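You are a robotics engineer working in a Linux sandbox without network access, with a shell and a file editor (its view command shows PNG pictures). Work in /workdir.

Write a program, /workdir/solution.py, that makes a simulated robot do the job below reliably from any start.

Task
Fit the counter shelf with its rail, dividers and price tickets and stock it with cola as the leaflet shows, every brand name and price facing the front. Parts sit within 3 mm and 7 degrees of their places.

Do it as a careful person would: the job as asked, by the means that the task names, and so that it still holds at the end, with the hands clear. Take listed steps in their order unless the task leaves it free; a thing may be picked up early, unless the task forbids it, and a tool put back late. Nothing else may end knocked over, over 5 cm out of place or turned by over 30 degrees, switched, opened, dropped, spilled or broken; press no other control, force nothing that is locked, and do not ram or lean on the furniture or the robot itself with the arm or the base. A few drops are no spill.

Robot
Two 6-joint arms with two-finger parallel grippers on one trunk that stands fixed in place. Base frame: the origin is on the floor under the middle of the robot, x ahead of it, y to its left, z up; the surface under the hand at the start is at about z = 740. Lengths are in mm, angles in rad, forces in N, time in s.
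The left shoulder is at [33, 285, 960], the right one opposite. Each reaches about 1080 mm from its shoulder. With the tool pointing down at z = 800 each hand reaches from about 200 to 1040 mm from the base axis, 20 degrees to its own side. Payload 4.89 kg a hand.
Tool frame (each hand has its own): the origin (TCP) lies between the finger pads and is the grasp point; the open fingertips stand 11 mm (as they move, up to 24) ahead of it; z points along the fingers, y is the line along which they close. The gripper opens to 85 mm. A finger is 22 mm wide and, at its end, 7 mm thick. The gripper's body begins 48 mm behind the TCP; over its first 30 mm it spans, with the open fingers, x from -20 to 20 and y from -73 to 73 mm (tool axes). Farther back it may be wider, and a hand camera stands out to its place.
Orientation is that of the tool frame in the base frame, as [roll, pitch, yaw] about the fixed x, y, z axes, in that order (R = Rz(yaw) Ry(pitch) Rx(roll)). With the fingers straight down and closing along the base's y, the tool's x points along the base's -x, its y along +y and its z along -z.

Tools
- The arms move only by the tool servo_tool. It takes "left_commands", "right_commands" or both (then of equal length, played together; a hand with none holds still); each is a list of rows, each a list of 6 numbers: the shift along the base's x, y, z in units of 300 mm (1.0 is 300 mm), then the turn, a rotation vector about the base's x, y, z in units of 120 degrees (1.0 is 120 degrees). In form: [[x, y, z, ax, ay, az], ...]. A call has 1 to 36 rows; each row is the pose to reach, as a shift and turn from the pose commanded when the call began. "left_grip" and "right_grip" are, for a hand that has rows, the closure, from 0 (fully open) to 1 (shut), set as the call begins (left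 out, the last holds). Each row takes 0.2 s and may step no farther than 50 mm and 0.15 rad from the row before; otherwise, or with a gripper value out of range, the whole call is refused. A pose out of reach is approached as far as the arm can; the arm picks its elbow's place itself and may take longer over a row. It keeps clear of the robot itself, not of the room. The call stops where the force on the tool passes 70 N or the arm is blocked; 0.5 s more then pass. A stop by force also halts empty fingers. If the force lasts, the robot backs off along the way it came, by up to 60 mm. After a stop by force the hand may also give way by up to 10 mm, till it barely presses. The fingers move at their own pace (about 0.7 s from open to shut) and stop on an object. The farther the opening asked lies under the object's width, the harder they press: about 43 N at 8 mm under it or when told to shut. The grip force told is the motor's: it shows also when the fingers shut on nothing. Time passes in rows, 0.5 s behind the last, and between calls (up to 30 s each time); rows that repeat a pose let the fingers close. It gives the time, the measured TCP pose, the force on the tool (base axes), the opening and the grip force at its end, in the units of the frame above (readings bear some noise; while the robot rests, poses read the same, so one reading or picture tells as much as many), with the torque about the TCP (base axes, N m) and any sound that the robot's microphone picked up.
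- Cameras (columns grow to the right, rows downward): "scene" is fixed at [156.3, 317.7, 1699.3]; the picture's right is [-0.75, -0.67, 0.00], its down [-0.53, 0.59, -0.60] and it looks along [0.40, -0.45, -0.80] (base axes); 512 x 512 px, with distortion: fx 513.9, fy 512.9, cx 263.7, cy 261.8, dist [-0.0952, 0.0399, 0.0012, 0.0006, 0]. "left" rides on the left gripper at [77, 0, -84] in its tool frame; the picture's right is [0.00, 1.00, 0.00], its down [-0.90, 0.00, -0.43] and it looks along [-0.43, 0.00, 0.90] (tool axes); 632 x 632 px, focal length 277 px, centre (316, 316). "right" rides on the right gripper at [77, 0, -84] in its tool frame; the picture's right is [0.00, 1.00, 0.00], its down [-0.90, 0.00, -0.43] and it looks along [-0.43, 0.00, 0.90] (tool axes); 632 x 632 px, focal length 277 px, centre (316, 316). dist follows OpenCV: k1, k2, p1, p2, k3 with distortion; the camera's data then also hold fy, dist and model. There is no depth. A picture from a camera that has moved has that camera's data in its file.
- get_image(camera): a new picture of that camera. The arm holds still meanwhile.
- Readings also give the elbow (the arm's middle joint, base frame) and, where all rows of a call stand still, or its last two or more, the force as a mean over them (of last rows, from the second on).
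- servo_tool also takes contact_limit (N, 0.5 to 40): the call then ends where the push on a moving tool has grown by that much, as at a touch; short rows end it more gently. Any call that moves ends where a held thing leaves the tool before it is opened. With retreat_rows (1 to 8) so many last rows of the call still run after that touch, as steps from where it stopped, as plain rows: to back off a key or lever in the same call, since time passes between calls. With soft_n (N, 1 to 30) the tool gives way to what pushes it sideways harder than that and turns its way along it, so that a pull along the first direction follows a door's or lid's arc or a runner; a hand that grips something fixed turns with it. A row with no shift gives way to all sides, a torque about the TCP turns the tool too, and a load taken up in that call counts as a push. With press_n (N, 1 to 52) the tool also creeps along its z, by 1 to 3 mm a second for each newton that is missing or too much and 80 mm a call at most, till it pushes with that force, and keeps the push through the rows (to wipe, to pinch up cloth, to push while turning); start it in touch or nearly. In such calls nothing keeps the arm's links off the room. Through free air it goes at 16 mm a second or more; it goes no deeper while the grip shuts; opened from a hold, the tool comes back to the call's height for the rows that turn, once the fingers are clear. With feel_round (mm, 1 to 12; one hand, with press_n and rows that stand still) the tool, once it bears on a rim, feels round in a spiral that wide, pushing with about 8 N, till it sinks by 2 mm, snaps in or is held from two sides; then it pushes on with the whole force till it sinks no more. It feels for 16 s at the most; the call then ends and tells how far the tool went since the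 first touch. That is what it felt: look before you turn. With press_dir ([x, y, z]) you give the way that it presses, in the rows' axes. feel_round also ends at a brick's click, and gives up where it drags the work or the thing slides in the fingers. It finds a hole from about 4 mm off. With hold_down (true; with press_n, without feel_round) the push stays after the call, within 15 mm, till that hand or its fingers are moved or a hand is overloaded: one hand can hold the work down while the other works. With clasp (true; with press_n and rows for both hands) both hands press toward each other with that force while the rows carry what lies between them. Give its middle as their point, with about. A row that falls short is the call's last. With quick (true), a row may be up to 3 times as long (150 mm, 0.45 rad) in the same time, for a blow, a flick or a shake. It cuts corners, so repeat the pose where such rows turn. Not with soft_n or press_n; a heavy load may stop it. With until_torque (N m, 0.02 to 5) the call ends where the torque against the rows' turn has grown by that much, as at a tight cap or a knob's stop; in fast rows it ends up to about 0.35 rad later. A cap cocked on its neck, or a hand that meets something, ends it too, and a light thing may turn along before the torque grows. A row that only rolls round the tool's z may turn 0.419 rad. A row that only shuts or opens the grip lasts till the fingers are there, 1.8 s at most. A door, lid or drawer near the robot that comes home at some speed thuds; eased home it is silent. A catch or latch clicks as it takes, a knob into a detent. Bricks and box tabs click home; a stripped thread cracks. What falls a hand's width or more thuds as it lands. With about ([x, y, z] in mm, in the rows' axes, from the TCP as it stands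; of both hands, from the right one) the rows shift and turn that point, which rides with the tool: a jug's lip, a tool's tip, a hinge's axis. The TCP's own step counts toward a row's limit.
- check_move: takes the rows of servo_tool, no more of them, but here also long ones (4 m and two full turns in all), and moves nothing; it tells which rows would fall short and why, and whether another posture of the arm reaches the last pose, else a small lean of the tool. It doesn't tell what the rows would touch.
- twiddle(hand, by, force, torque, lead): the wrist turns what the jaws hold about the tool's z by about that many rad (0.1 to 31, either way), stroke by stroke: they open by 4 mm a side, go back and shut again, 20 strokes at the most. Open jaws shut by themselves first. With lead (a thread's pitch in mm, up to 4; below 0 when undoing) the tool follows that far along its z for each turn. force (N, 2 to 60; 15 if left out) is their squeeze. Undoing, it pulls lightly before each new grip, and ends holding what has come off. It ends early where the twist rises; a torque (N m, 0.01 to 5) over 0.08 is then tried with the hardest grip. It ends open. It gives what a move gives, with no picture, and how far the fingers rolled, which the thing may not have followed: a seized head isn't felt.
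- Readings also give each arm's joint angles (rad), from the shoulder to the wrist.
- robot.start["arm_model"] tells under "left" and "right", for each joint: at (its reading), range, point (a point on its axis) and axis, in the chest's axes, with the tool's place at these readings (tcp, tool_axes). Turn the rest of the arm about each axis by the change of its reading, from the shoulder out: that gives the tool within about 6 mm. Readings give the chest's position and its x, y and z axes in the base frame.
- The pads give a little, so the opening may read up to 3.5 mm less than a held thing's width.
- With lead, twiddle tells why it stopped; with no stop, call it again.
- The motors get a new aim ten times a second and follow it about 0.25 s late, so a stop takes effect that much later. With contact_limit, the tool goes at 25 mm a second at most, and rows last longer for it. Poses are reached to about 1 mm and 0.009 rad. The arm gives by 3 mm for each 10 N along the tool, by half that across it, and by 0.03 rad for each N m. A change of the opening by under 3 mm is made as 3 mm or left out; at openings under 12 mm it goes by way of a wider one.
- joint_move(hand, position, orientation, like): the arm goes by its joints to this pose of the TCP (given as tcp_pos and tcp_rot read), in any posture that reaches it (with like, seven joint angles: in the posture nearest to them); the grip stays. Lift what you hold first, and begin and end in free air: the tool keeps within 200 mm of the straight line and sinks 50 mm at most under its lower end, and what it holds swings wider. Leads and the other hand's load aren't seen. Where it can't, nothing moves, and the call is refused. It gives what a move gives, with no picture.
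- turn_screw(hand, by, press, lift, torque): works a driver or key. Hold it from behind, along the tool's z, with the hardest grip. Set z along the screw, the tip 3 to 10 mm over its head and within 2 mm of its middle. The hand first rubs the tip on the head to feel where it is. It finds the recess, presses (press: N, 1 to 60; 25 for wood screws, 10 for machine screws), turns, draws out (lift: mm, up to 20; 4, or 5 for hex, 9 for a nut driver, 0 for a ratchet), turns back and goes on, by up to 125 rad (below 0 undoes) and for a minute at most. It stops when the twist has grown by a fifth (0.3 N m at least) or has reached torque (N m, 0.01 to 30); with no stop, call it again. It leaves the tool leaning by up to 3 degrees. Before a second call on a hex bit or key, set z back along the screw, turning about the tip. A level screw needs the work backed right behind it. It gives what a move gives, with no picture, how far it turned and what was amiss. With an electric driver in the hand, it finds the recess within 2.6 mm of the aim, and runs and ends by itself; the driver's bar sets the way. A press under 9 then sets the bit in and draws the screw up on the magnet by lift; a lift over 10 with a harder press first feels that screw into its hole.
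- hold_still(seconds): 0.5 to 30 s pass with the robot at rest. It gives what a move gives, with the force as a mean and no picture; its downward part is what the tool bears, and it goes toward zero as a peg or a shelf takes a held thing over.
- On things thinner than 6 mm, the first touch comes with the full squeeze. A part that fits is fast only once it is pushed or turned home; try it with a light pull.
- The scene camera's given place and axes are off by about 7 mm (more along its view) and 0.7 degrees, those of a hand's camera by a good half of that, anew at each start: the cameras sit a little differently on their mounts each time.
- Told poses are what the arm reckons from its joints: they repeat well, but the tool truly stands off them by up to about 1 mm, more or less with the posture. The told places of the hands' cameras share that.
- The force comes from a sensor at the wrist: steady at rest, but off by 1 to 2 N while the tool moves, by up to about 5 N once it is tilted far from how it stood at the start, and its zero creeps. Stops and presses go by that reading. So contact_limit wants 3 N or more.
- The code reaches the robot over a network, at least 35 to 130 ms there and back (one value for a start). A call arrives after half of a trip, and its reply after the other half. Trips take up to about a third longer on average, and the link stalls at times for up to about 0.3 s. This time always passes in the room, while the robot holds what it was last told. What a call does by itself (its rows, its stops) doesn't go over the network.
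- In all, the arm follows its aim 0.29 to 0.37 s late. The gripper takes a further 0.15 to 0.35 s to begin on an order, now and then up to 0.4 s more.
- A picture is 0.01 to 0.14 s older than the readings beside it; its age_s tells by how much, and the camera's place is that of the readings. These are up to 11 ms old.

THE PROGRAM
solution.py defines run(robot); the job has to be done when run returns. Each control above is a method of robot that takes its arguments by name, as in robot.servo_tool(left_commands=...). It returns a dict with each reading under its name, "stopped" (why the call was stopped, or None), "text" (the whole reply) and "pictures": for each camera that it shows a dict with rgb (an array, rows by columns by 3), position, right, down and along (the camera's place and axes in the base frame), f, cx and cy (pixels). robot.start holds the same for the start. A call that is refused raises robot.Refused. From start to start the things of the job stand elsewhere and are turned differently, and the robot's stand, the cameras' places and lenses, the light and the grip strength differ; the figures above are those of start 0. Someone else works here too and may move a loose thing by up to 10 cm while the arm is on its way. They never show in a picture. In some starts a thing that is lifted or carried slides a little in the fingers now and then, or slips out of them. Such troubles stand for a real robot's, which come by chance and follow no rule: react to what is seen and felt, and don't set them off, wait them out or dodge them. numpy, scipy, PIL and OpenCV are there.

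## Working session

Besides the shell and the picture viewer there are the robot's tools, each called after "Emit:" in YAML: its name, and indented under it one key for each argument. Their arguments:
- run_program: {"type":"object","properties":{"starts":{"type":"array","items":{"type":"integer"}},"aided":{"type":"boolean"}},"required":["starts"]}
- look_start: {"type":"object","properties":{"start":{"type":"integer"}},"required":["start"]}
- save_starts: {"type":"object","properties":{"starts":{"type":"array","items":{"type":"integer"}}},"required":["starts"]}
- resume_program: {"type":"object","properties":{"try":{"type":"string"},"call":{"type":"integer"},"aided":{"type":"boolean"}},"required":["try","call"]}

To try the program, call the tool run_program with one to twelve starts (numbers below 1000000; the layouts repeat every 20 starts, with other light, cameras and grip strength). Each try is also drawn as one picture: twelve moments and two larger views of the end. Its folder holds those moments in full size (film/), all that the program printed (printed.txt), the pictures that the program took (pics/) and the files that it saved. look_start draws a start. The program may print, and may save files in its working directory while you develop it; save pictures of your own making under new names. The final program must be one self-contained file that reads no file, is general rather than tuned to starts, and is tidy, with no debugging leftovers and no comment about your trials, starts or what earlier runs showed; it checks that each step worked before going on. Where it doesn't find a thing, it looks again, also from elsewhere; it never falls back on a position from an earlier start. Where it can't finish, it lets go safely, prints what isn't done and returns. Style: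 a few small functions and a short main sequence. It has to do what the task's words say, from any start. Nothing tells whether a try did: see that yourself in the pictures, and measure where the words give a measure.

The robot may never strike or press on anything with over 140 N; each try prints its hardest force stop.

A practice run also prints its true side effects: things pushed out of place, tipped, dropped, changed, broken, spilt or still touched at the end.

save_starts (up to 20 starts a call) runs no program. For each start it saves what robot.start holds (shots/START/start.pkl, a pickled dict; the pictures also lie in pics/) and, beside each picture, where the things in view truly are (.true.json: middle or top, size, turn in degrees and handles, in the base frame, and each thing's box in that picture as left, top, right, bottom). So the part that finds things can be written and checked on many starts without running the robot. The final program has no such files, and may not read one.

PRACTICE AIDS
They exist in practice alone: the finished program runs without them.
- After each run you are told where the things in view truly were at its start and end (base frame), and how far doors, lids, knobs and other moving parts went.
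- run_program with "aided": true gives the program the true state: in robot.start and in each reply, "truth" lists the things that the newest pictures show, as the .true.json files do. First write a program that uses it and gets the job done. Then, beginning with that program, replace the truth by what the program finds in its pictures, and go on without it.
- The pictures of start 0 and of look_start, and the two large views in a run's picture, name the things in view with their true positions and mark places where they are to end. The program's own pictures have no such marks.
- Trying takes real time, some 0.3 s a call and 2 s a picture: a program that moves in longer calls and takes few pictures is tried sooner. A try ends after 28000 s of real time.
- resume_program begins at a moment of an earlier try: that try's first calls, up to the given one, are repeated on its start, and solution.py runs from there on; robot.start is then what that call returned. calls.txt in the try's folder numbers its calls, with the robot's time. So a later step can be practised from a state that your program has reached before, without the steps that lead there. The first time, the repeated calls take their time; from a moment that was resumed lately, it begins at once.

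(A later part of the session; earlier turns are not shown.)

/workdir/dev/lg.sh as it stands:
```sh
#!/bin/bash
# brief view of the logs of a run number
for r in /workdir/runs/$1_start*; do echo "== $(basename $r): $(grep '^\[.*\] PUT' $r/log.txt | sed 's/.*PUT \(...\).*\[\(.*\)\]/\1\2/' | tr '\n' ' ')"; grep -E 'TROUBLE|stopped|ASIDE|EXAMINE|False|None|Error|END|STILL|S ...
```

```bash
cd /workdir; dev/lg.sh 014; du -sh runs; df -h /workdir | tail -1
```

```text
== 014_start0: rai0.09 div0.09 div0.18 div0.2 can0.53 can0.36 bot0.3 
[43 80s 184s] SURVEYED 9 things [9..]
[235 467s 600s] TROUBLE no bottle is where it can be gripped support 0.50
[275 542s 700s] SURVEYED 10 things [0.13, 0.16, 0.26, 0.16, 0.64, 0.36, 0.29, 9..]
[288 597s 742s]   measure bottle False [664.9 -20.2 947.8] r[ 0.8  0.2 -0.1] [0.12, 0.13]  2 ERR [-0.1  0.8 -0.2] yaw -1.1 tilt 0.9/0
[288 597s 742s] TROUBLE the bottle does not show in the hand support 0.27
[310 642s 810s] SURVEYED 10 things [0.07, 0.2, 0.19, 0.12, 0.63, 0.22, 0.25, 9..]
[311 663s 829s]   stopped: stopped in row 4 (left hand): the held thing left the tool; the commanded pose is now the measured one
[311 663s 829s] TROUBLE the bottle slipped out support 0.51
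    if _n[0]>=3: raise RuntimeError('dev stop')
RuntimeError: dev stop
== 014_start3: rai0.19 div0.2 div0.31 div0.39 can0.18 can0.22 bot0.42 bot0.56 can0.22 
[43 78s 166s] SURVEYED 14 things [9..]
[276 559s 690s]   stopped: stopped in row 4 (right hand): the held thing left the tool; the commanded pose is now the measured one
[276 559s 690s] TROUBLE the can slipped out support 0.61
[325 647s 774s]   measure can False [ 523.  -402.2  916.3] r[  -0.2    0.4 -135.3] [0.01, 0.07, 0.01, 0.06]  14 ERR [  0.   -0.2 109.3] yaw -3.3 tilt 0.3/0
[325 647s 786s] SURVEYED 14 things [0.39, 0.24, 0.26, 0.41, 0.27, 0.18, 0.43, 0.48, 9..]
[358 733s 857s]   stopped: stopped in row 4 (right hand): the held thing left the tool; the commanded pose is now the measured one
[358 733s 857s] TROUBLE the can slipped out support 0.64
[403 813s 940s] SURVEYED 14 things [0.29, 0.2, 0.37, 0.56, 0.24, 0.18, 0.45, 0.53, 0.31, 9..]
[407 836s 956s] TROUBLE the can has moved support 0.23
    if _n[0]>=3: raise RuntimeError('dev stop')
RuntimeError: dev stop
== 014_start5: rai1.04 rai1.03 rai0.93 rai1.37 rai0.19 div0.31 div1.76 div0.29 div0.41 can0.35 can0.44 bot0.37 bot0.61 can0.36 can0.29 bot0.14 bot0.29 yel0.22 gre0.16 
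[43 82s 168s] SURVEYED 14 things [9..]
[168 325s 414s] TROUBLE the shelf has moved support 0.31
[192 375s 484s] SURVEYED 14 things [9..]
[283 558s 692s] EXAMINE divider
[312 612s 743s] TROUBLE the shelf has moved support 0.38
[337 661s 814s] SURVEYED 14 things [0.3, 0.35, 9..]
[703 1397s 1573s] SURVEYED 14 things [0.44, 0.32, 0.31, 0.56, 0.45, 0.47, 0.47, 0.65, 0.35, 0.14, 0.14, 0.4, 0.36, 0.37]
[703 1397s 1573s] END
== 014_start7: rai0.12 div0.38 div0.3 div0.3 can0.11 
[44 79s 164s] SURVEYED 14 things [9..]
[82 189s 261s]   stopped: stopped in row 4 (left hand): the held thing left the tool; the commanded pose is now the measured one
[82 189s 261s] TROUBLE the divider slipped out support 0.86
[130 275s 352s]   measure divider False [384.4  42.9 882.6] r[ -0.3  -0.2 -85.4] [0.02, 0.1, 0.01, 0.04]  14 ERR [ -0.6  -0.1 104.6] yaw -0.4 tilt 0.3/0
[130 275s 360s] SURVEYED 14 things [0.27, 9..]
[258 535s 648s]   stopped: stopped in row 7 (right hand): the held thing left the tool; the commanded pose is now the measured one
[258 535s 648s] TROUBLE the can slipped out support 0.64
[303 614s 726s]   measure can False [ 492.1 -264.7  916.8] r[ -0.4   0.2 -85.8] [0.01, 0.02, 0.0, 0.0]  14 ERR [ 97.1  76.3 149.8] yaw 56.2 tilt 0.4/90
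[303 614s 744s] SURVEYED 14 things [0.23, 0.32, 0.33, 0.35, 0.14, 9..]
[303 614s 744s] EXAMINE can
[317 672s 784s] PLAN can [ 394.5 -340.3  765.8] r[ 99.8  -3.1 -76.2] None
[325 691s 802s] TROUBLE the right arm did not get there (out of reach) support 0.59
    raise Blocked(f"the {self.name} arm did not get there ({reply['stopped'] or 'out of reach'})")
    if _n[0]>=3: raise RuntimeError('dev stop')
RuntimeError: dev stop
2.3G	runs
/dev/vda        252G  3.8G   78G   5% /
```

```bash
cd /workdir && wc -l dev/p[1-5]_*.py && cat dev/p1_geom.py dev/p2_models.py
```

```text
  163 dev/p1_geom.py
  149 dev/p2_models.py
  239 dev/p3_vision.py
  195 dev/p4_arm.py
  531 dev/p5_job.py
 1277 total
"""Fits out the counter shelf and stocks it with cola as the leaflet shows.

Every thing is a small coloured model. The hand cameras find it by colour and measure it by its
outline; the same models serve to plan grips and paths that touch nothing else. While one hand
sets a part in, the other one watches. Lengths are in mm, angles in degrees, and poses are
4 x 4 matrices in the robot's base frame.
"""
from collections import namedtuple
from contextlib import suppress
from functools import lru_cache
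from itertools import islice, product

import cv2
import numpy as np
from numpy.linalg import inv
from scipy.spatial import cKDTree
from scipy.spatial.distance import cdist
from scipy.spatial.transform import Rotation

TABLE = 740.0
LEVELS = np.array([0, 6, 8, 20, 30])  # the table, the ticket pockets, the rack's slots and top, the shelf's floor
UP = np.array([0.0, 0.0, 1.0])
RANDOM = np.random.default_rng(0)
RED, YELLOW, GREEN, BLUE, PURPLE, PALE, DARK, BROWN, ANY = (1 << bit for bit in range(9))


class Trouble(Exception):
    """A step did not work out."""


class Blocked(Trouble):
    """An arm did not get to where it was sent."""


# ---------------------------------------------------------------- poses

def frame(position=(0, 0, 0), turn=(0, 0, 0)):
    """Pose from a position and a rotation vector; either may be an array of them."""
    position, turn = np.broadcast_arrays(np.array(position, float), np.array(turn, float))
    pose = np.tile(np.eye(4), position.shape[:-1] + (1, 1))
    pose[..., :3, :3] = Rotation.from_rotvec(np.radians(turn).reshape(-1, 3)).as_matrix().reshape(turn.shape + (3,))
    pose[..., :3, 3] = position
    return pose


def spin(angle, axis=UP):
    return frame(turn=np.multiply.outer(angle, axis))


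def turn_of(pose):
    return Rotation.from_matrix(pose[..., :3, :3]).as_rotvec(degrees=True)


def tilt_of(pose, upright=1):
    return np.degrees(np.arccos(np.clip(upright * pose[..., 2, 2], -1, 1)))


def origin(pose):
    return pose[..., :3, 3]


def apply(pose, points):
    return points @ np.swapaxes(pose[..., :3, :3], -1, -2) + pose[..., None, :3, 3]


def length(vectors):
    return np.linalg.norm(vectors, axis=-1)


def unit(vectors):
    return vectors / (length(vectors)[..., None] + 1e-9)


def dot(a, b):
    return (a * b).sum(-1)


X, Y = np.eye(3)[:2]
DOWN = spin(180, Y)
FLIPS = frame(turn=[(0, 0, 0), (0, 0, 180), (180, 0, 0), (0, 180, 0)])


# ---------------------------------------------------------------- shapes

Solid = namedtuple("Solid", "rings colours")
Edges = namedtuple("Edges", "point along normal beyond limit colour")


def box(x, y, z, colour=0, pose=np.eye(4)):
    (near, far), (right, left), (low, high) = np.sort([x, y, z])
    ring = np.array([(far, left, 0), (near, left, 0), (near, right, 0), (far, right, 0)], float)
    middle = 0 * ring + ring.mean(0)
    rings = np.array([middle + low * UP, ring + low * UP, ring + high * UP, middle + high * UP])
    return Solid(apply(pose, rings), np.full(3, colour))


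def lathe(*profile):
    """A round solid from (radius, height, colour from there on), foot first."""
    ring = spin(np.arange(0, 360, 10))[:, :3, 0]
    return Solid(np.array([radius * ring + z * UP for radius, z, _ in profile]), np.array([p[2] for p in profile[:-1]]))


def faces_of(solid):
    """The four corners of each face, counter-clockwise from outside, by ring and place in the ring."""
    onward = np.roll(solid.rings, -1, 1)
    return np.array([solid.rings[:-1], onward[:-1], onward[1:], solid.rings[1:]])


def skin_of(solid):
    """Points all over a solid's surface, some 3 mm apart."""
    points = []
    for a, b, c, d in faces_of(solid).reshape(4, -1, 3).swapaxes(0, 1):
        low, high = np.linspace([a, d], [b, c], int(max(length(b - a), length(c - d)) / 3) + 2, axis=1)
        points.append(np.linspace(low, high, int(length(d - a) / 3) + 2).reshape(-1, 3))
    return np.concatenate(points)


def edges_of(solid):
    """Points along each coloured face's border, with the normals of that face and of the face beyond."""
    faces = faces_of(solid)
    normal = unit(np.cross(faces[2] - faces[0], faces[3] - faces[1]))
    below, above = (np.roll(normal, k, 0) * (np.roll(solid.colours, k) == solid.colours)[:, None, None] for k in (1, -1))
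    beyond = np.array([below, np.roll(normal, -1, 1), above, np.roll(normal, 1, 1)])
    for side, ring, place in np.ndindex(faces.shape[:3]):
        a, b, other = faces[side, ring, place], faces[(side + 1) % 4, ring, place], beyond[side, ring, place]
        limit = 0.0 if faces.shape[2] > 4 and other.any() else 0.2
        count = int(np.ceil(length(b - a) / (3 + length(b - a) / 100))) if solid.colours[ring] else 0
        for point in np.linspace(a, b, 2 * count + 1)[1::2]:
            yield point, unit(b - a), normal[ring, place], other, limit, solid.colours[ring]


def select(table, rows):
    return type(table)(*(column[rows] for column in table))


def thin_out(points, cell):
    return points[np.unique(points // cell, axis=0, return_index=True)[1]]


class Shape:
    def __init__(self, *solids):
        self.low, self.high = (np.array([bound(s.rings, (0, 1)) for s in solids]) for bound in (np.min, np.max))
        self.half = np.maximum(self.high.max(0), -self.low.min(0))
        self.round = solids[0].rings.shape[1] > 4
        self.corners = np.concatenate([s.rings.reshape(-1, 3) for s in solids])
        self.skin = thin_out(np.concatenate([skin_of(s) for s in solids]), 2)
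        self.edges = Edges(*map(np.array, zip(*(row for s in solids for row in edges_of(s)))))
        marks = select(self.edges, RANDOM.permutation(len(self.edges.point))[:250])
        self.marks = marks._replace(point=marks.point + 2 * np.cross(marks.normal, marks.along))

    def height(self, poses):
        """How high over the table its lowest point is."""
        return apply(poses, self.corners)[..., 2].min(-1) - TABLE

    def grounded(self, poses, levels):
        return frame(np.multiply.outer(levels - self.height(poses), UP)) @ poses

    def settled(self, pose):
        """The nearest pose in which it stands or lies flat on the table, the rack or the shelf."""
        up = pose[2, :3]
        sides = [UP, -UP, unit(up * [1, 1, 0])] if self.round else [*np.eye(3), *-np.eye(3)]
        pose = pose @ frame(turn=Rotation.align_vectors(up, max(sides, key=up.dot))[0].as_rotvec(degrees=True))
        return self.grounded(pose, LEVELS[abs(LEVELS - self.height(pose)).argmin()])


Bulk = namedtuple("Bulk", "low high balls")


def fingertip(opening):
    """How far the fingertips stand ahead of the TCP."""
    return 24.5 - 13.5 * ((opening - 10) / 75) ** 2


@lru_cache(None)
def gripper(opening):
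    """The hand in its tool frame as boxes, and as balls (x, y, z, radius) that fill them."""
    gap, tip = opening / 2, fingertip(opening)
    finger = np.array([[(-11, gap, tip - 38), (11, gap + 8, tip)], [(-11, gap, tip - 40), (11, gap + 14, tip - 18)],
                       [(-19, gap + 2, -85), (19, gap + 32, tip - 38)]])
    body = [[(-20, -38, -88), (20, 38, -50)], [(-38, -38, -160), (38, 38, -84)],
            [(-57, -22, -125), (-30, 22, -86)], [(64, -18, -112), (97, 18, -78)]]
    low, high = np.sort(np.concatenate([finger, finger * [1, -1, 1], body]), 1).swapaxes(0, 1)
    balls = []
    for a, b in zip(low, high):
        radius = (b - a).min() / 2
        steps = [np.linspace(p + radius, q - radius, int(np.ceil((q - p) / radius - 1.01))) for p, q in zip(a, b)]
        balls += product(*steps, [radius])
    return Bulk(low, high, np.array(balls))


# ---------------------------------------------------------------- the things of the job
# Each has z up and its front towards -x when it is in its place.

def shelf_solids():
    yield box((-57, 89), (-176, 176), (3, 30), PALE)
    yield box((83, 89), (-176, 176), (30, 100), PALE)
    yield box((-89, -57), (-135, 135), (3, 6), PALE)
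    for side in (-1, 1):
        yield box((-57, 83), (side * 172, side * 176), (30, 70), PALE)
        yield box((-85.3, -73.7), (side * 54, side * 118), (6, 17.5))
        yield box((-52, -38), (side * 163, side * 172), (30, 62))
    for y in (-86, 0, 86):
        yield box((-39, -28), (y - 6.5, y + 6.5), (30, 52))
        yield box((73, 83), (y - 6.5, y + 6.5), (30, 70))


def plate(x, y, z, colour):
    return Shape(box((-x / 2, x / 2), (-y / 2, y / 2), (-z / 2, z / 2), colour))


SHELF = Shape(*shelf_solids())
LEAFLET = Shape(box((0, 3), (-210, 210), (0, 297), PALE, spin(27, Y)))
RACK = plate(96, 360, 20, BROWN)
CAN = Shape(lathe((0, -67, 0), (23, -67, 0), (25.8, -50, PURPLE), (25.8, 53.5, 0), (24.3, 56.5, PURPLE),
                  (21.7, 63, 0), (22.2, 66.5, PALE), (0, 66.5, 0)))
BOTTLE = Shape(lathe((0, 80.5, 0), (15.3, 80.5, PURPLE), (15.3, 98, PURPLE), (0, 98, 0)),
               lathe((0, -98, 0), (24, -98, DARK), (26.8, -75, DARK), (26.8, -28, 0), (26.8, -25, PURPLE),
                     (26.8, 19.5, 0), (27.1, 22, DARK), (27.1, 36, DARK), (24.8, 48, DARK), (19.5, 60.2, 0),
                     (13, 72, 0), (13, 80.5, 0)))

# Light patches of a product's label: from and to (degrees from the front), foot, top, slant, brightness.
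LABEL = [(-47.5, 40, 0, 20.5, 0.39, 1.0), (-35, 36, 5, 15, 0, 0.65), (-25, 27, -14.5, -1.5, 0, 0.75),
         (-15, 18, -21, -16, 0, 0.4), (-140.5, -82, -21.5, -6.5, 0, 0.7), (-140, -90, -5, 20, 0, 0.2),
         (91.5, 94.5, -19, 20, 0, 0.35), (144.5, 147.5, -19, 20, 0, 0.35), (100, 140, -8, 10, 0, 0.25),
         (158, 176, -20, 21, 0, 0.55),
         *[(a + bend, a + bend + 6, foot, foot + 17.5, slant, 0.85) for a in (-76.5, -65.5, 58.5, 69.5)
           for bend, foot, slant in ((0, -16, 0.4), (7, 1.5, -0.4))]]

# Points on a surface, and how bright each is if the thing is turned by each of the turns.
Artwork = namedtuple("Artwork", "points normals turns patterns")


def label(middle):
    angle, height = np.meshgrid(np.arange(-180.0, 180), np.arange(-21.0, 21, 2))
    pattern = 0 * angle
    for left, right, foot, top, slant, brightness in LABEL:
        upright = angle - slant * (height - foot)
        pattern[(left < upright) & (upright < right) & (foot < height) & (height < top)] = brightness
    pattern, normals = cv2.GaussianBlur(pattern, (0, 0), 2, sigmaY=0.7), -spin(angle[:, ::2].ravel())[:, :3, 0]
    return Artwork(26.3 * normals + (height[:, ::2].reshape(-1, 1) + middle) * UP, normals, spin(np.arange(360)),
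                   np.array([np.roll(pattern, turn, 1)[:, ::2].ravel() for turn in range(360)]))


def lettering(text, width, height, weight):
    canvas = cv2.putText(np.zeros((200, 1200), np.uint8), text, (30, 130), cv2.FONT_HERSHEY_SIMPLEX, 4, 255, weight)
    left, top, across, down = cv2.boundingRect(canvas)
    return cv2.resize(canvas[top:top + down, left:left + across], (width, height), interpolation=cv2.INTER_AREA)


def price(size, amount):
    across, height = np.meshgrid(np.arange(25.5, -26, -1), np.arange(22.5, -23, -1))
    front, pattern = np.stack([0 * across - 2.5, across, height], -1).reshape(-1, 3), 0 * across
    pattern[2:8, 1:51] -= lettering(f"COLA {size} ml", 50, 6, 12)
    pattern[14:32, 8:44] -= lettering(amount, 36, 18, 24)
    upright, blank = cv2.GaussianBlur(pattern, (0, 0), 1).ravel(), np.zeros(len(front))
    points, inverted = np.r_[front, front * [-1, -1, 1]], upright[::-1]
    return Artwork(points, unit(points * X), FLIPS, np.block([[upright, blank], [blank, upright], [inverted, blank], [blank, inverted]]))


# A grip: how the hand is turned from straight down, the points pinched, how far the fingertips go
# past them, the pitches allowed, the width there, the squeeze, and a cost against plainer grips.
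Grip = namedtuple("Grip", "turn points bite pitches width squeeze cost")
Grasps = namedtuple("Grasps", "pose pinch width squeeze cost")
PITCHES = (0, -15, 15, -30, 30, -45, 45)
STEEP = (-30, 30, -45, 45, -60, 60)
TICKET_GRIPS = [Grip((0, 0, 0), [(0, 0, 10)], 10, PITCHES, 56, 3, 0), Grip((0, 0, 0), [(0, 0, 0)], -8, STEEP, 56, 3, 20)]


class Kind:
    """A sort of thing; lift is how high over its place it is brought in."""

    def __init__(self, name, shape, lift, artwork, grips):
        self.name, self.shape, self.lift, self.artwork = name, shape, lift, artwork
        self.symmetries = FLIPS[:1] if artwork else FLIPS
        self.load = thin_out(shape.skin, 10)
        self.grasps = Grasps(*map(np.array, zip(*(row for grip in grips for row in self.grasps_of(grip)))))

    def grasps_of(self, grip):
        """The tool poses of a grip at which the open hand does not touch the thing."""
        tree, balls = cKDTree(self.shape.skin), gripper(grip.width + 14).balls
        sides = spin(np.arange(0, 360, 15)) if self.shape.round else FLIPS
        for (rank, point), pitch, half_turn in product(enumerate(grip.points), grip.pitches, FLIPS[:2]):
            pose = frame(point, grip.turn) @ DOWN @ spin(pitch, Y) @ frame((grip.bite - fingertip(grip.width)) * UP) @ half_turn
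            if (tree.query(apply(pose, balls[:, :3]))[0] > balls[:, 3] + 2).all():
                for side in sides:
                    yield side @ pose, side[:3, :3] @ point, grip.width, grip.squeeze, grip.cost + 8 * bool(rank)


RAIL = Kind("rail", plate(5, 342, 45, RED), 55, None, [
    Grip((0, 0, 90), [(0, 0, 12), (0, 43, 12)], 10, PITCHES, 5, 10, 0),
    Grip((0, 90, 90), [(0, 60, 0), (0, 105, 0), (0, 150, 0)], 1.5, [0], 45, 10, 20)])
DIVIDER = Kind("divider", plate(123, 4, 60, BLUE), 58, None, [
    Grip((0, 0, 0), [(0, 0, 10), (25, 0, 10)], 13, PITCHES, 4, 10, 0),
    Grip((90, 0, 0), [(48, 0, 0), (28, 0, 0)], 1, [0], 60, 10, 20)])
YELLOW_TICKET = Kind("yellow ticket", plate(5, 56, 50, YELLOW), 40, price(300, "2.50"), TICKET_GRIPS)
GREEN_TICKET = Kind("green ticket", plate(5, 56, 50, GREEN), 40, price(250, "2.00"), TICKET_GRIPS)
COLA_CAN = Kind("can", CAN, 80, label(0), [Grip((0, 0, 0), [(0, 0, 32), (0, 0, 42)], 10, PITCHES + STEEP[4:], 53, 10, 0)])
COLA_BOTTLE = Kind("bottle", BOTTLE, 80, label(-5.5), [
    Grip((0, 0, 0), [(0, 0, 88)], 11, PITCHES[:5], 30, 10, 0), Grip((0, 0, 0), [(0, 0, 30)], 8, STEEP, 55, 10, 20)])

# The leaflet's steps: what goes where, from the middle of the shelf's footprint on the table.
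Place = namedtuple("Place", "kind position")
PLACES = [Place(RAIL, (-44.8, 0, 52.5)), *[Place(DIVIDER, (20.4, y, 60)) for y in (86, 0, -86)],
          *[Place(kind, (x, y, 30 + kind.shape.half[2])) for x in (50.5, -9.5)
            for kind, y in ((COLA_CAN, -43), (COLA_CAN, -129), (COLA_BOTTLE, 43), (COLA_BOTTLE, 129))],
          Place(YELLOW_TICKET, (-79.5, 86, 31)), Place(GREEN_TICKET, (-79.5, -86, 31))]

class Thing:
    def __init__(self, shape, pose, kind=None):
        self.shape, self.pose, self.kind = shape, pose, kind
        self.sure = True
        self.front_known = not (kind and kind.artwork)
```

```bash
cd /workdir && cat dev/p3_vision.py
```

```text
# ---------------------------------------------------------------- seeing
# A tint is log(red / green) + j log(blue / green); a hue is its angle, span and least strength.

TABLE_TINT = 0.26 - 0.32j
HUES = {RED: (-12, 22, 0.55), YELLOW: (-78, 14, 0.7), GREEN: (-120, 25, 0.35), BLUE: (125, 26, 0.25), PURPLE: (58, 38, 0.22)}

# The ways in which a fit may move a thing: the error expected along and about three axes.
RESTING, SHIFTED, PINCHED, LOOSE = np.array([(10, 10, 0, 0, 0, 5), (10, 10, 10, 0, 0, 0), (10, 10, 10, 0, 5, 0), (10, 10, 10, 5, 5, 5)])


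def hidden(eye, points, things):
    """Which points lie behind one of the things."""
    behind = np.zeros(len(points), bool)
    for thing in things:
        start = apply(inv(thing.pose), eye[None])
        rays = (apply(inv(thing.pose), points) - start)[:, None] + 1e-9
        a, b = (thing.shape.low - 1.5 - start) / rays, (thing.shape.high + 1.5 - start) / rays
        enter, leave = np.minimum(a, b).max(-1), np.maximum(a, b).min(-1)
        behind |= ((0 < enter) & (enter < leave) & (enter < 1)).any(-1)
    return behind


def facing(eye, poses, points, normals):
    """The cosines at which a model's surface points are seen."""
    return dot(unit(apply(inv(poses), eye[None]) - points), normals)


class View:
    """A hand camera's picture, sorted into colours, with the place it was taken from."""

    def __init__(self, picture, arm, robot_parts):
        axes = np.array([picture[name] for name in ("right", "down", "along")]).T
        self.arm, self.told = arm, frame(picture["position"], turn_of(axes))
        self.focal, self.centre = picture["f"], np.array([picture["cx"], picture["cy"]]) - 0.5
        self.rgb = cv2.GaussianBlur(picture["rgb"].astype(np.float32), (0, 0), 0.7)
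        self.robot_parts = robot_parts
        cells = np.stack(np.meshgrid(*[np.arange(2, n, 4) for n in self.rgb.shape[1::-1]]), -1)
        free = ~hidden(self.eye, self.rays(cells.reshape(-1, 2), 1000), robot_parts[:1]).reshape(cells.shape[:2])
        self.colours = (self.sort_colours() * np.pad(free[1:-1, 1:-1], 1).repeat(4, 0).repeat(4, 1)).astype(np.uint16)

    def sort_colours(self):
        log = np.log(self.rgb + 8)
        tint, light = log[..., 0] - log[..., 1] + 1j * (log[..., 2] - log[..., 1]), log.mean(-1)
        if self.arm.cast is None:
            table = tint[abs(tint - (0.2 - 0.2j)) < 0.25]
            self.arm.cast = np.median(table.real) + 1j * np.median(table.imag) - TABLE_TINT
        tint = tint - self.arm.cast
        masks = {colour: (abs(np.angle(tint * np.exp(-1j * np.radians(hue)), deg=True)) < span) & (abs(tint) > strength)
                 for colour, (hue, span, strength) in HUES.items()}
        masks[BROWN] = abs(tint - TABLE_TINT) < 0.12
        level = np.median(light[masks[BROWN]] if masks[BROWN].any() else light)
        masks[PALE] = (abs(tint) < 0.27) & (light > level - 0.5)
        masks[DARK] = (light < level - 0.5) & ~masks[PURPLE]
        return ANY + sum(colour * mask for colour, mask in masks.items())

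    @property
    def eye(self):
        return origin(self.told @ self.arm.mount)

    def rays(self, pixels, depth):
        return apply(self.told @ self.arm.mount, np.c_[(pixels - self.centre) / self.focal, np.ones(len(pixels))] * depth)

    def project(self, points, nudge=np.eye(4)):
        camera = self.told @ self.arm.mount @ nudge
        seen = (points - origin(camera)) @ camera[:3, :3]
        return seen[..., :2] / np.maximum(seen[..., 2:], 1) * self.focal + self.centre

    def shows(self, colours, pixels):
        """Whether pixels have the colours, and whether they show more than the camera's own hand."""
        cell = np.rint(pixels).astype(int)
        bits = self.colours[cell[..., 1].clip(0, len(self.rgb) - 1), cell[..., 0].clip(0, self.rgb.shape[1] - 1)]
        return (bits & colours) > 0, bits > 0

    def sees(self, points, others):
        return self.shows(ANY, self.project(points))[0] & ~hidden(self.eye, points, self.robot_parts[1:] + others)


def count_marks(shape, poses, views, others=None):
    """For each pose, how many surface points show their colour, and how many should."""
    marks, points = shape.marks, apply(poses, shape.marks.point)
    right = due = 0
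    for view in views:
        value, seen = view.shows(marks.colour, view.project(points))
        seen &= facing(view.eye, poses, marks.point, marks.normal) > 0.25
        if others is not None:
            seen &= view.sees(points, others)
        right, due = right + (value & seen).sum(-1), due + seen.sum(-1)
    return right, due


def match(shape, poses, views, others=None):
    right, due = count_marks(shape, poses, views, others)
    return right / (due + 10)


def find_edges(view, colours, pixels, outward, reach):
    """How far out, in pixels, each colour really ends; NaN where it has no edge within reach."""
    offsets = np.arange(-reach - 2, reach + 2.1, 0.5)
    lines = (pixels[:, None] + outward[:, None] * offsets[:, None]).astype(np.float32)
    profile, inside = cv2.remap(view.rgb, lines, None, cv2.INTER_LINEAR), view.shows(colours[:, None], lines)[0]
    slope = length(profile[:, 2:] - profile[:, :-2])
    before, here, after = slope[:, 2:-4], slope[:, 3:-3], slope[:, 4:-2]
    score = np.sqrt(here) * inside[:, :-8] * (1 - 0.7 * inside[:, 8:]) * ((here >= before) & (here > after) & (here > 5))
    best = (score * np.exp(-0.5 * (offsets[4:-4] / reach) ** 2)).argmax(1)
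    score, before, here, after = (a[np.arange(len(best)), best] for a in (score, before, here, after))
    return np.where(score > 0, offsets[4 + best] + 0.25 * (after - before) / (2 * here - before - after + 1e-9), np.nan)


def trace(shape, pose, view, others, reach, nudge):
    """The outline points that a view should show, the pixels where they are, and the outward directions."""
    own, beyond = (facing(view.eye, pose, shape.edges.point, n) for n in (shape.edges.normal, shape.edges.beyond))
    edges = select(shape.edges, (own > shape.edges.limit) & (beyond <= shape.edges.limit))
    edges = select(edges, view.sees(apply(pose, edges.point), others))
    pixels, onward = (view.project(apply(pose, p), nudge) for p in (edges.point, edges.point + edges.along))
    outward = unit(onward - pixels)[:, ::-1] * [-1, 1]
    if len(pixels):
        pixels = pixels + outward * find_edges(view, edges.colour, pixels, outward, reach)[:, None]
    return edges.point, pixels, outward


def fit(shape, pose, views, others, freedom, axes=np.eye(4), reach=8, arms=()):
    """Moves a shape till its outline lies on the pictures' edges; gives the pose and the share that does.

    freedom is given in the axes of the pose axes. The camera mounts of arms are solved for as well.
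    """
    pivot = frame(origin(pose - axes)) @ axes
    scale = np.r_[freedom, [4, 4, 4, 0.4, 0.4, 0.4] * len(arms)]
    guess = np.zeros(len(scale))

    def unpack(values):
        moved, *nudges = frame(*(values * scale).reshape(-1, 2, 3).swapaxes(0, 1))
        return pivot @ moved @ inv(pivot) @ pose, [nudges[arms.index(v.arm)] if arms else np.eye(4) for v in views]

    def misses(values):
        moved, nudges = unpack(values)
        return np.concatenate([dot(view.project(apply(moved, points), nudge) - pixels, outward)
                               for view, nudge, (points, pixels, outward) in zip(views, nudges, traces)])

    for reach in (reach, reach, max(3, reach // 2), 3, 2):
        moved, nudges = unpack(guess)
        traces = [trace(shape, moved, view, others, reach, nudge) for view, nudge in zip(views, nudges)]
        base, miss = guess, misses(guess)
        slopes = np.nan_to_num([(misses(guess + step) - miss) / 0.01 for step in 0.01 * np.eye(len(scale))])
        miss = np.nan_to_num(miss)
        for _ in range(6):
            weighted = slopes / (1 + ((miss + (guess - base) @ slopes) * 4 / reach) ** 2) / 2
            guess = np.linalg.solve(weighted @ slopes.T + np.eye(len(scale)), weighted @ (base @ slopes - miss))
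    support = (abs(misses(guess)) < 1).sum() / (len(miss) + 10)
    moved, nudges = unpack(guess)
    for arm, nudge in {view.arm: nudge for view, nudge in zip(views, nudges)}.items():
        arm.mount = arm.mount @ nudge
    return moved @ spin(-turn_of(inv(pose) @ moved)[2] * shape.round), support


def climb(shape, poses, views, tilting):
    """Jiggles rough poses into ones whose colours match better."""
    wobble = np.r_[1, 1, tilting, np.array([tilting, tilting, 1]) * 70 / shape.half.max()]
    for size in np.geomspace(14, 1.5, 10 + 8 * tilting):
        steps = RANDOM.normal(size=(len(poses), 16, 6)) * wobble * size * RANDOM.integers(2, size=(len(poses), 16, 6))
        steps[:, 0] = 0
        tries = frame(origin(poses)[:, None] + steps[..., :3], steps[..., 3:]) @ frame(-origin(poses))[:, None] @ poses[:, None]
        poses = tries[np.arange(len(tries)), match(shape, tries, views).argmax(1)]
    return poses


def best_apart(shape, poses, views, most):
    """The best matching poses that lie well apart."""
    kept, rest = [], poses[np.argsort(-match(shape, poses, views))]
    while len(rest) and len(kept) < most:
        kept.append(rest[0])
        rest = rest[length(origin(rest) - origin(rest[0])) > 12 + 0.4 * shape.half.min()]
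    return np.array(kept)


def within(points, low, high):
    return ((points > low) & (points < high)).all(-1)


def inside(points, things, margin):
    """Which points lie in one of the things."""
    return np.any([within(apply(inv(t.pose), points)[:, None], t.shape.low - margin, t.shape.high + margin).any(-1) for t in things]
                  + [np.zeros(len(points))], 0)


def colour_spots(colour, heights, views, others, area):
    """For each height, a point over the area that has the colour from most sides and is in no known thing; or NaN."""
    spots = np.full((len(heights), 3), np.nan)
    for view in RANDOM.choice(views, 3 * len(views)):
        rays = view.rays(np.argwhere(view.colours & colour)[:, ::-1], 1) - view.eye
        rays = rays[rays[:, 2] < -0.1] / rays[rays[:, 2] < -0.1, 2:]
        rays = rays[within((view.eye + rays * (heights.min() - view.eye[2]))[:, :2], *area)]
        rows = np.flatnonzero(np.isnan(spots[:, 0]) & (RANDOM.random(len(spots)) < 0.3))
        if len(rays):
            points = view.eye + RANDOM.choice(rays, len(rows)) * (heights[rows, None] - view.eye[2])
            value, seen = np.sum([other.shows(colour, other.project(points)) for other in views], 0)
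            good = (value > np.maximum(1, 0.3 * seen)) & ~inside(points, others, 3)
            spots[rows[good]] = points[good]
    return spots


def search(shape, poses, views, others, area, tilting=False):
    """Shifts poses sideways onto the shape's colour; gives those that match best."""
    colour = shape.edges.colour[0]
    marks = apply(poses, RANDOM.choice(shape.marks.point[shape.marks.colour == colour], (len(poses), 1)))[:, 0]
    shifts = colour_spots(colour, marks[:, 2], views, others, area) - marks
    found = ~np.isnan(shifts[:, 0])
    if not found.any():
        return []
    poses = best_apart(shape, frame(shifts[found]) @ poses[found], views, 40)
    return list(best_apart(shape, climb(shape, poses, views, tilting), views, 12))


def table_area(views):
    """The corners of the table top."""
    grid = np.stack(np.meshgrid(np.arange(100, 1400, 10), np.arange(-1000, 1000, 10), TABLE), -1)[:, :, 0]
    brown, seen = np.sum([view.shows(BROWN, view.project(grid)) for view in views], 0)
    bare = cv2.morphologyEx((brown > 0.4 * seen).astype(np.uint8), cv2.MORPH_OPEN, np.ones((9, 9)))
    if not bare.any():
        raise Trouble("the table is not in view")
    return np.percentile(grid[bare > 0][:, :2], [0.2, 99.8], axis=0)


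def read_artwork(artwork, pose, views, others):
    """The log odds for each of the turns that it brings the thing's front onto the print."""
    odds, points = np.zeros(len(artwork.turns)), apply(pose, artwork.points)
    for view in views:
        cosine = facing(view.eye, pose, artwork.points, artwork.normals)
        seen = cosine > 0.2
        seen[seen] = view.sees(points[seen], others)
        if seen.sum() > 200:
            red = cv2.remap(view.rgb, view.project(points[None, seen]).astype(np.float32), None, cv2.INTER_LINEAR)[0, :, 0]
            shading = np.linalg.qr(np.c_[cosine[seen] ** 0, cosine[seen]])[0]
            rows = np.vstack([red, artwork.patterns[:, seen]])
            rows = unit(rows - rows @ shading @ shading.T)
            detail = cosine[seen].sum() * (200 / max(200, length(view.eye - origin(pose)))) ** 2
            odds -= detail / 20 * (np.log(1 - (rows[1:] @ rows[0]).clip(0, 0.95) ** 2) + 0.2 * length(rows[1:]))
    return odds
```

```bash
cd /workdir && cat dev/p4_arm.py
```

```text
# ---------------------------------------------------------------- moving

Posture = namedtuple("Posture", "balls roll reached")
LINK_RADII = [(42, 54), (45, 54), (45, 54), (44, 44, 44, 44, 48, 68), (62, 70), (55, 55, 55, 55, 60, 75)]


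class Arm:
    def __init__(self, robot, name):
        self.robot, self.name, self.side = robot, name, 1 if name == "left" else -1
        self.base = np.add(robot.start["chest position"], robot.start["arm_model"][name]["point"][0])
        self.rest = frame((470, 450 * self.side, 1130)) @ DOWN
        self.mount, self.cast = np.eye(4), None
        self.held = self.grasp = None
        self.note(robot.start)
        self.aim = self.pose

    def note(self, reply):
        position, angles, self.opening, force = (reply[f"{self.name}_{key}"] for key in ("tcp_pos", "tcp_rot", "grip_width", "contact_force"))
        self.pose, self.force = frame(position, Rotation.from_euler("xyz", angles).as_rotvec(degrees=True)), np.array(force)
        if self.held:
            self.held.pose = self.pose @ inv(self.grasp.pose)

    def posture(self, poses):
        """For tool poses: balls along the arm's links, the wrist's roll, and whether the arm gets there."""
        x, y, z = (poses[..., :3, k] for k in range(3))
        wrist = origin(poses) - 242 * z
        out = wrist - self.base
        radius = length(out[..., :2]).clip(135)
        heading = np.arctan2(out[..., 1], out[..., 0]) + self.side * np.arcsin(134 / radius)
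        across = np.stack([-np.sin(heading), np.cos(heading), 0 * heading], -1)
        ahead = unit(np.cross(z, across))
        span = out - 100 * ahead + 134 * self.side * across
        stretch = length(span)[..., None].clip(40, 817)
        along = (425 ** 2 - 392 ** 2 + stretch ** 2) / (2 * stretch)
        elbow = self.base + along * unit(span) + np.sqrt(425 ** 2 - along ** 2) * np.cross(unit(span), across)
        inward = -134 * self.side * across
        joints = [wrist + 100 * z, wrist, wrist - 100 * ahead, self.base + span, elbow, elbow + inward, self.base + inward]
        balls = [np.concatenate([a + (b - a) * (k + 1) / len(radii), 0 * stretch + radius], -1)
                 for a, b, radii in zip(joints, joints[1:], LINK_RADII) for k, radius in enumerate(radii)]
        roll = np.degrees(np.arctan2(dot(y, ahead), -dot(x, ahead)))
        reached = (stretch[..., 0] < 808) & (radius > 230) & (abs(roll) < 168) & (abs(dot(z, across)) < 0.9) & (z[..., 2] < -0.4)
        return Posture(np.stack(balls, -2), roll, reached)

    def balls(self, poses, opening):
        hand = np.tile(gripper(round(opening)).balls, poses.shape[:-2] + (1, 1))
        hand[..., :3] = apply(poses, hand[..., :3])
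        return np.concatenate([hand, self.posture(poses).balls], -2)

    def parts(self):
        """The hand and the arm as things that block the view."""
        centres, radii = np.hsplit(self.posture(self.pose).balls, [3])
        return [Thing(gripper(round(self.opening)), self.pose), Thing(Bulk(centres - radii, centres + radii, None), np.eye(4))]

    def line(self, start, end, step):
        """Poses on the straight way to end, with the wrist rolling the way round that it can."""
        roll = self.posture(end).roll - self.posture(start).roll
        swing = turn_of(inv(start) @ end @ spin(-roll))
        count = int(max(length(origin(end - start)), 4 * (abs(roll) + length(swing))) / step) + 1
        share = np.linspace(0, 1, count + 1)[1:]
        return frame(np.outer(share, origin(end - start))) @ start @ spin(share, swing) @ spin(share * roll)

    def servo(self, poses, **options):
        """Runs through poses; tells whether a touch ended the move."""
        rows = np.c_[origin(poses - self.aim) / 300, turn_of(poses @ inv(self.aim)) / 120]
        reply = self.robot.servo_tool(**{f"{self.name}_commands": rows.tolist()}, **options)
        self.note(reply)
        off, turned = length(origin(self.pose - poses[-1])), length(turn_of(inv(self.pose) @ poses[-1]))
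        self.aim = poses[-1] if turned < 1 else self.pose
        if reply["stopped"] or off > 1.5:
            self.aim = frame(origin(self.pose - self.aim)) @ self.aim
        if self.held and self.opening < self.grasp.width - 0.6 * min(self.grasp.squeeze, self.grasp.width):
            thing, self.held = self.held, None
            thing.sure = False
            raise Trouble(f"the {thing.kind.name} slipped out")
        if reply["stopped"] and "contact_limit" in options:
            return True
        if reply["stopped"] or off > 6 or turned > 3:
            raise Blocked(f"the {self.name} arm did not get there ({reply['stopped'] or 'out of reach'})")
        return False

    def move(self, end, step=30, **options):
        poses = self.line(self.aim, end, step)
        return any(self.servo(poses[k:k + 20], **options) for k in range(0, len(poses), 20))

    def follow(self, way):
        """Goes from corner to corner; where it is blocked, it returns to the last one."""
        for start, end in zip([self.aim] + way, way):
            try:
                if not np.allclose(start, end, atol=0.01):
                    self.move(end)
            except Blocked:
                self.move(start)
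                raise

    def line_up(self, pose):
        """Takes out the arm's own error till the held thing's foot is where it would be at a pose."""
        foot = frame(-self.held.shape.half[2] * UP)
        for attempt in range(4):
            miss, twist = origin((pose - self.held.pose) @ foot), turn_of(pose @ inv(self.held.pose))
            if length(miss) < 0.7 and (length(twist) < 0.3 or attempt):
                return
            self.move((frame(miss) if attempt else pose @ inv(self.held.pose)) @ self.aim)

    def stay(self, **options):
        self.servo(np.array([self.aim] * 3), **options)

    def open(self, opening):
        self.held = None
        self.stay(**{f"{self.name}_grip": float(np.clip(1 - opening / 85.3, 0, 1))})

    def close(self, thing, grasp):
        self.open(grasp.width - grasp.squeeze)
        if not -min(4, 0.4 * grasp.width) < self.opening - grasp.width < 4:
            raise Trouble(f"the fingers missed the {thing.kind.name}")
        self.held, self.grasp = thing, grasp

    def creep(self, end, limit=6):
        """Goes on gently till the tool is at end or stays blocked; gives the distance left."""
        for _ in range(3):
            if not self.move(end, 3, contact_limit=limit) or length(origin(end - self.pose)) < 5:
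                break
        return length(origin(end - self.pose))

    def feel(self, direction):
        """Steps sideways by the millimetre till the held thing meets a wall."""
        self.stay()
        before = self.force
        for _ in range(9):
            self.servo(np.array([frame(direction) @ self.aim] * 3))
            if (before - self.force) @ direction > 2:
                return
        raise Trouble(f"the {self.held.kind.name} met no wall")


def backed(tool, distance=70):
    return tool @ frame(-distance * UP)


def raised(pose, height):
    return frame(max(0, height - pose[2, 3]) * UP) @ pose


class Room:
    """What an arm has to keep clear of: things, the table, the walls round it, and maybe the other arm."""

    def __init__(self, arm, things, area, other=None):
        self.arm, self.area = arm, area
        self.tree = cKDTree(np.concatenate([np.zeros((1, 3))] + [apply(t.pose, t.shape.skin) for t in things]), balanced_tree=False)
        self.other = other.balls(other.pose, other.opening) if other else np.zeros((1, 4))

    def gaps(self, points, radii=0):
        near = self.tree.query(points, distance_upper_bound=100)[0]
        return (np.minimum(near, points[..., 2] - TABLE) - radii).min(-1)

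    def allows(self, poses, opening, margin, load=None):
        if not self.arm.posture(poses).reached.all():
            return False
        balls = self.arm.balls(poses, opening)
        centres, radii = balls[..., :3], balls[..., 3]
        apart = (cdist(centres.reshape(-1, 3), self.other[:, :3]) - self.other[:, 3]).min(1).reshape(radii.shape) - radii
        walls = (self.area[1] + 120 - centres[..., :2]).min(-1) - radii
        return ((np.minimum(apart, walls).min(-1) > 2 * margin).all() and (self.gaps(centres, radii * 1.05) > margin).all()
                and (load is None or (self.gaps(apply(poses, load)) > margin).all()))

    def allows_grip(self, tool, width, margin):
        """Whether the open hand can come in to a tool pose and close there."""
        way_in = np.array([backed(tool, distance) for distance in range(0, 71, 10)])
        return self.allows(way_in[:1], width, 0) and self.allows(way_in, width + spare(width), margin)

    def way(self, start, end, opening, load=None):
        """Corner poses of a free way: up, across, perhaps round something, and down. None if there is none."""
        lowest = max(start[2, 3], end[2, 3]) if load is not None else 1020
        middle = self.arm.line(start, end, 12)
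        for rise, aside in WAYS if load is not None else WAYS + [(-50, (0, 0)), (-100, (0, 0))]:
            high = lowest + rise
            first = raised(start, high) if self.arm.posture(raised(start, high)).reached else frame(25 * UP) @ start
            last = raised(end, high) if self.arm.posture(raised(end, high)).reached else end
            via = [raised(frame((*aside, 0)) @ middle[len(middle) // 2], high)] if any(aside) else []
            corners = [first, *via, last, end]
            poses = np.concatenate([self.arm.line(a, b, 12) for a, b in zip(corners, corners[1:])])
            margin = (0.3 * cdist(origin(poses), origin(np.array([first, end]))).min(1)).clip(3, 18)
            if self.allows(self.arm.line(start, first, 12), opening, -1) and self.allows(poses, opening, margin, load):
                return corners
        return None


WAYS = sorted(product((0, 25, 50, 80, 120), [(0, 0), *((r * np.cos(a), r * np.sin(a)) for r in (80, 170) for a in np.arange(8) * np.pi / 4)]),
              key=lambda way: way[0] + 0.3 * length(way[1]))


def spare(width):
    """How much wider than a thing the fingers open."""
    return 14 if width < 10 else 18
```

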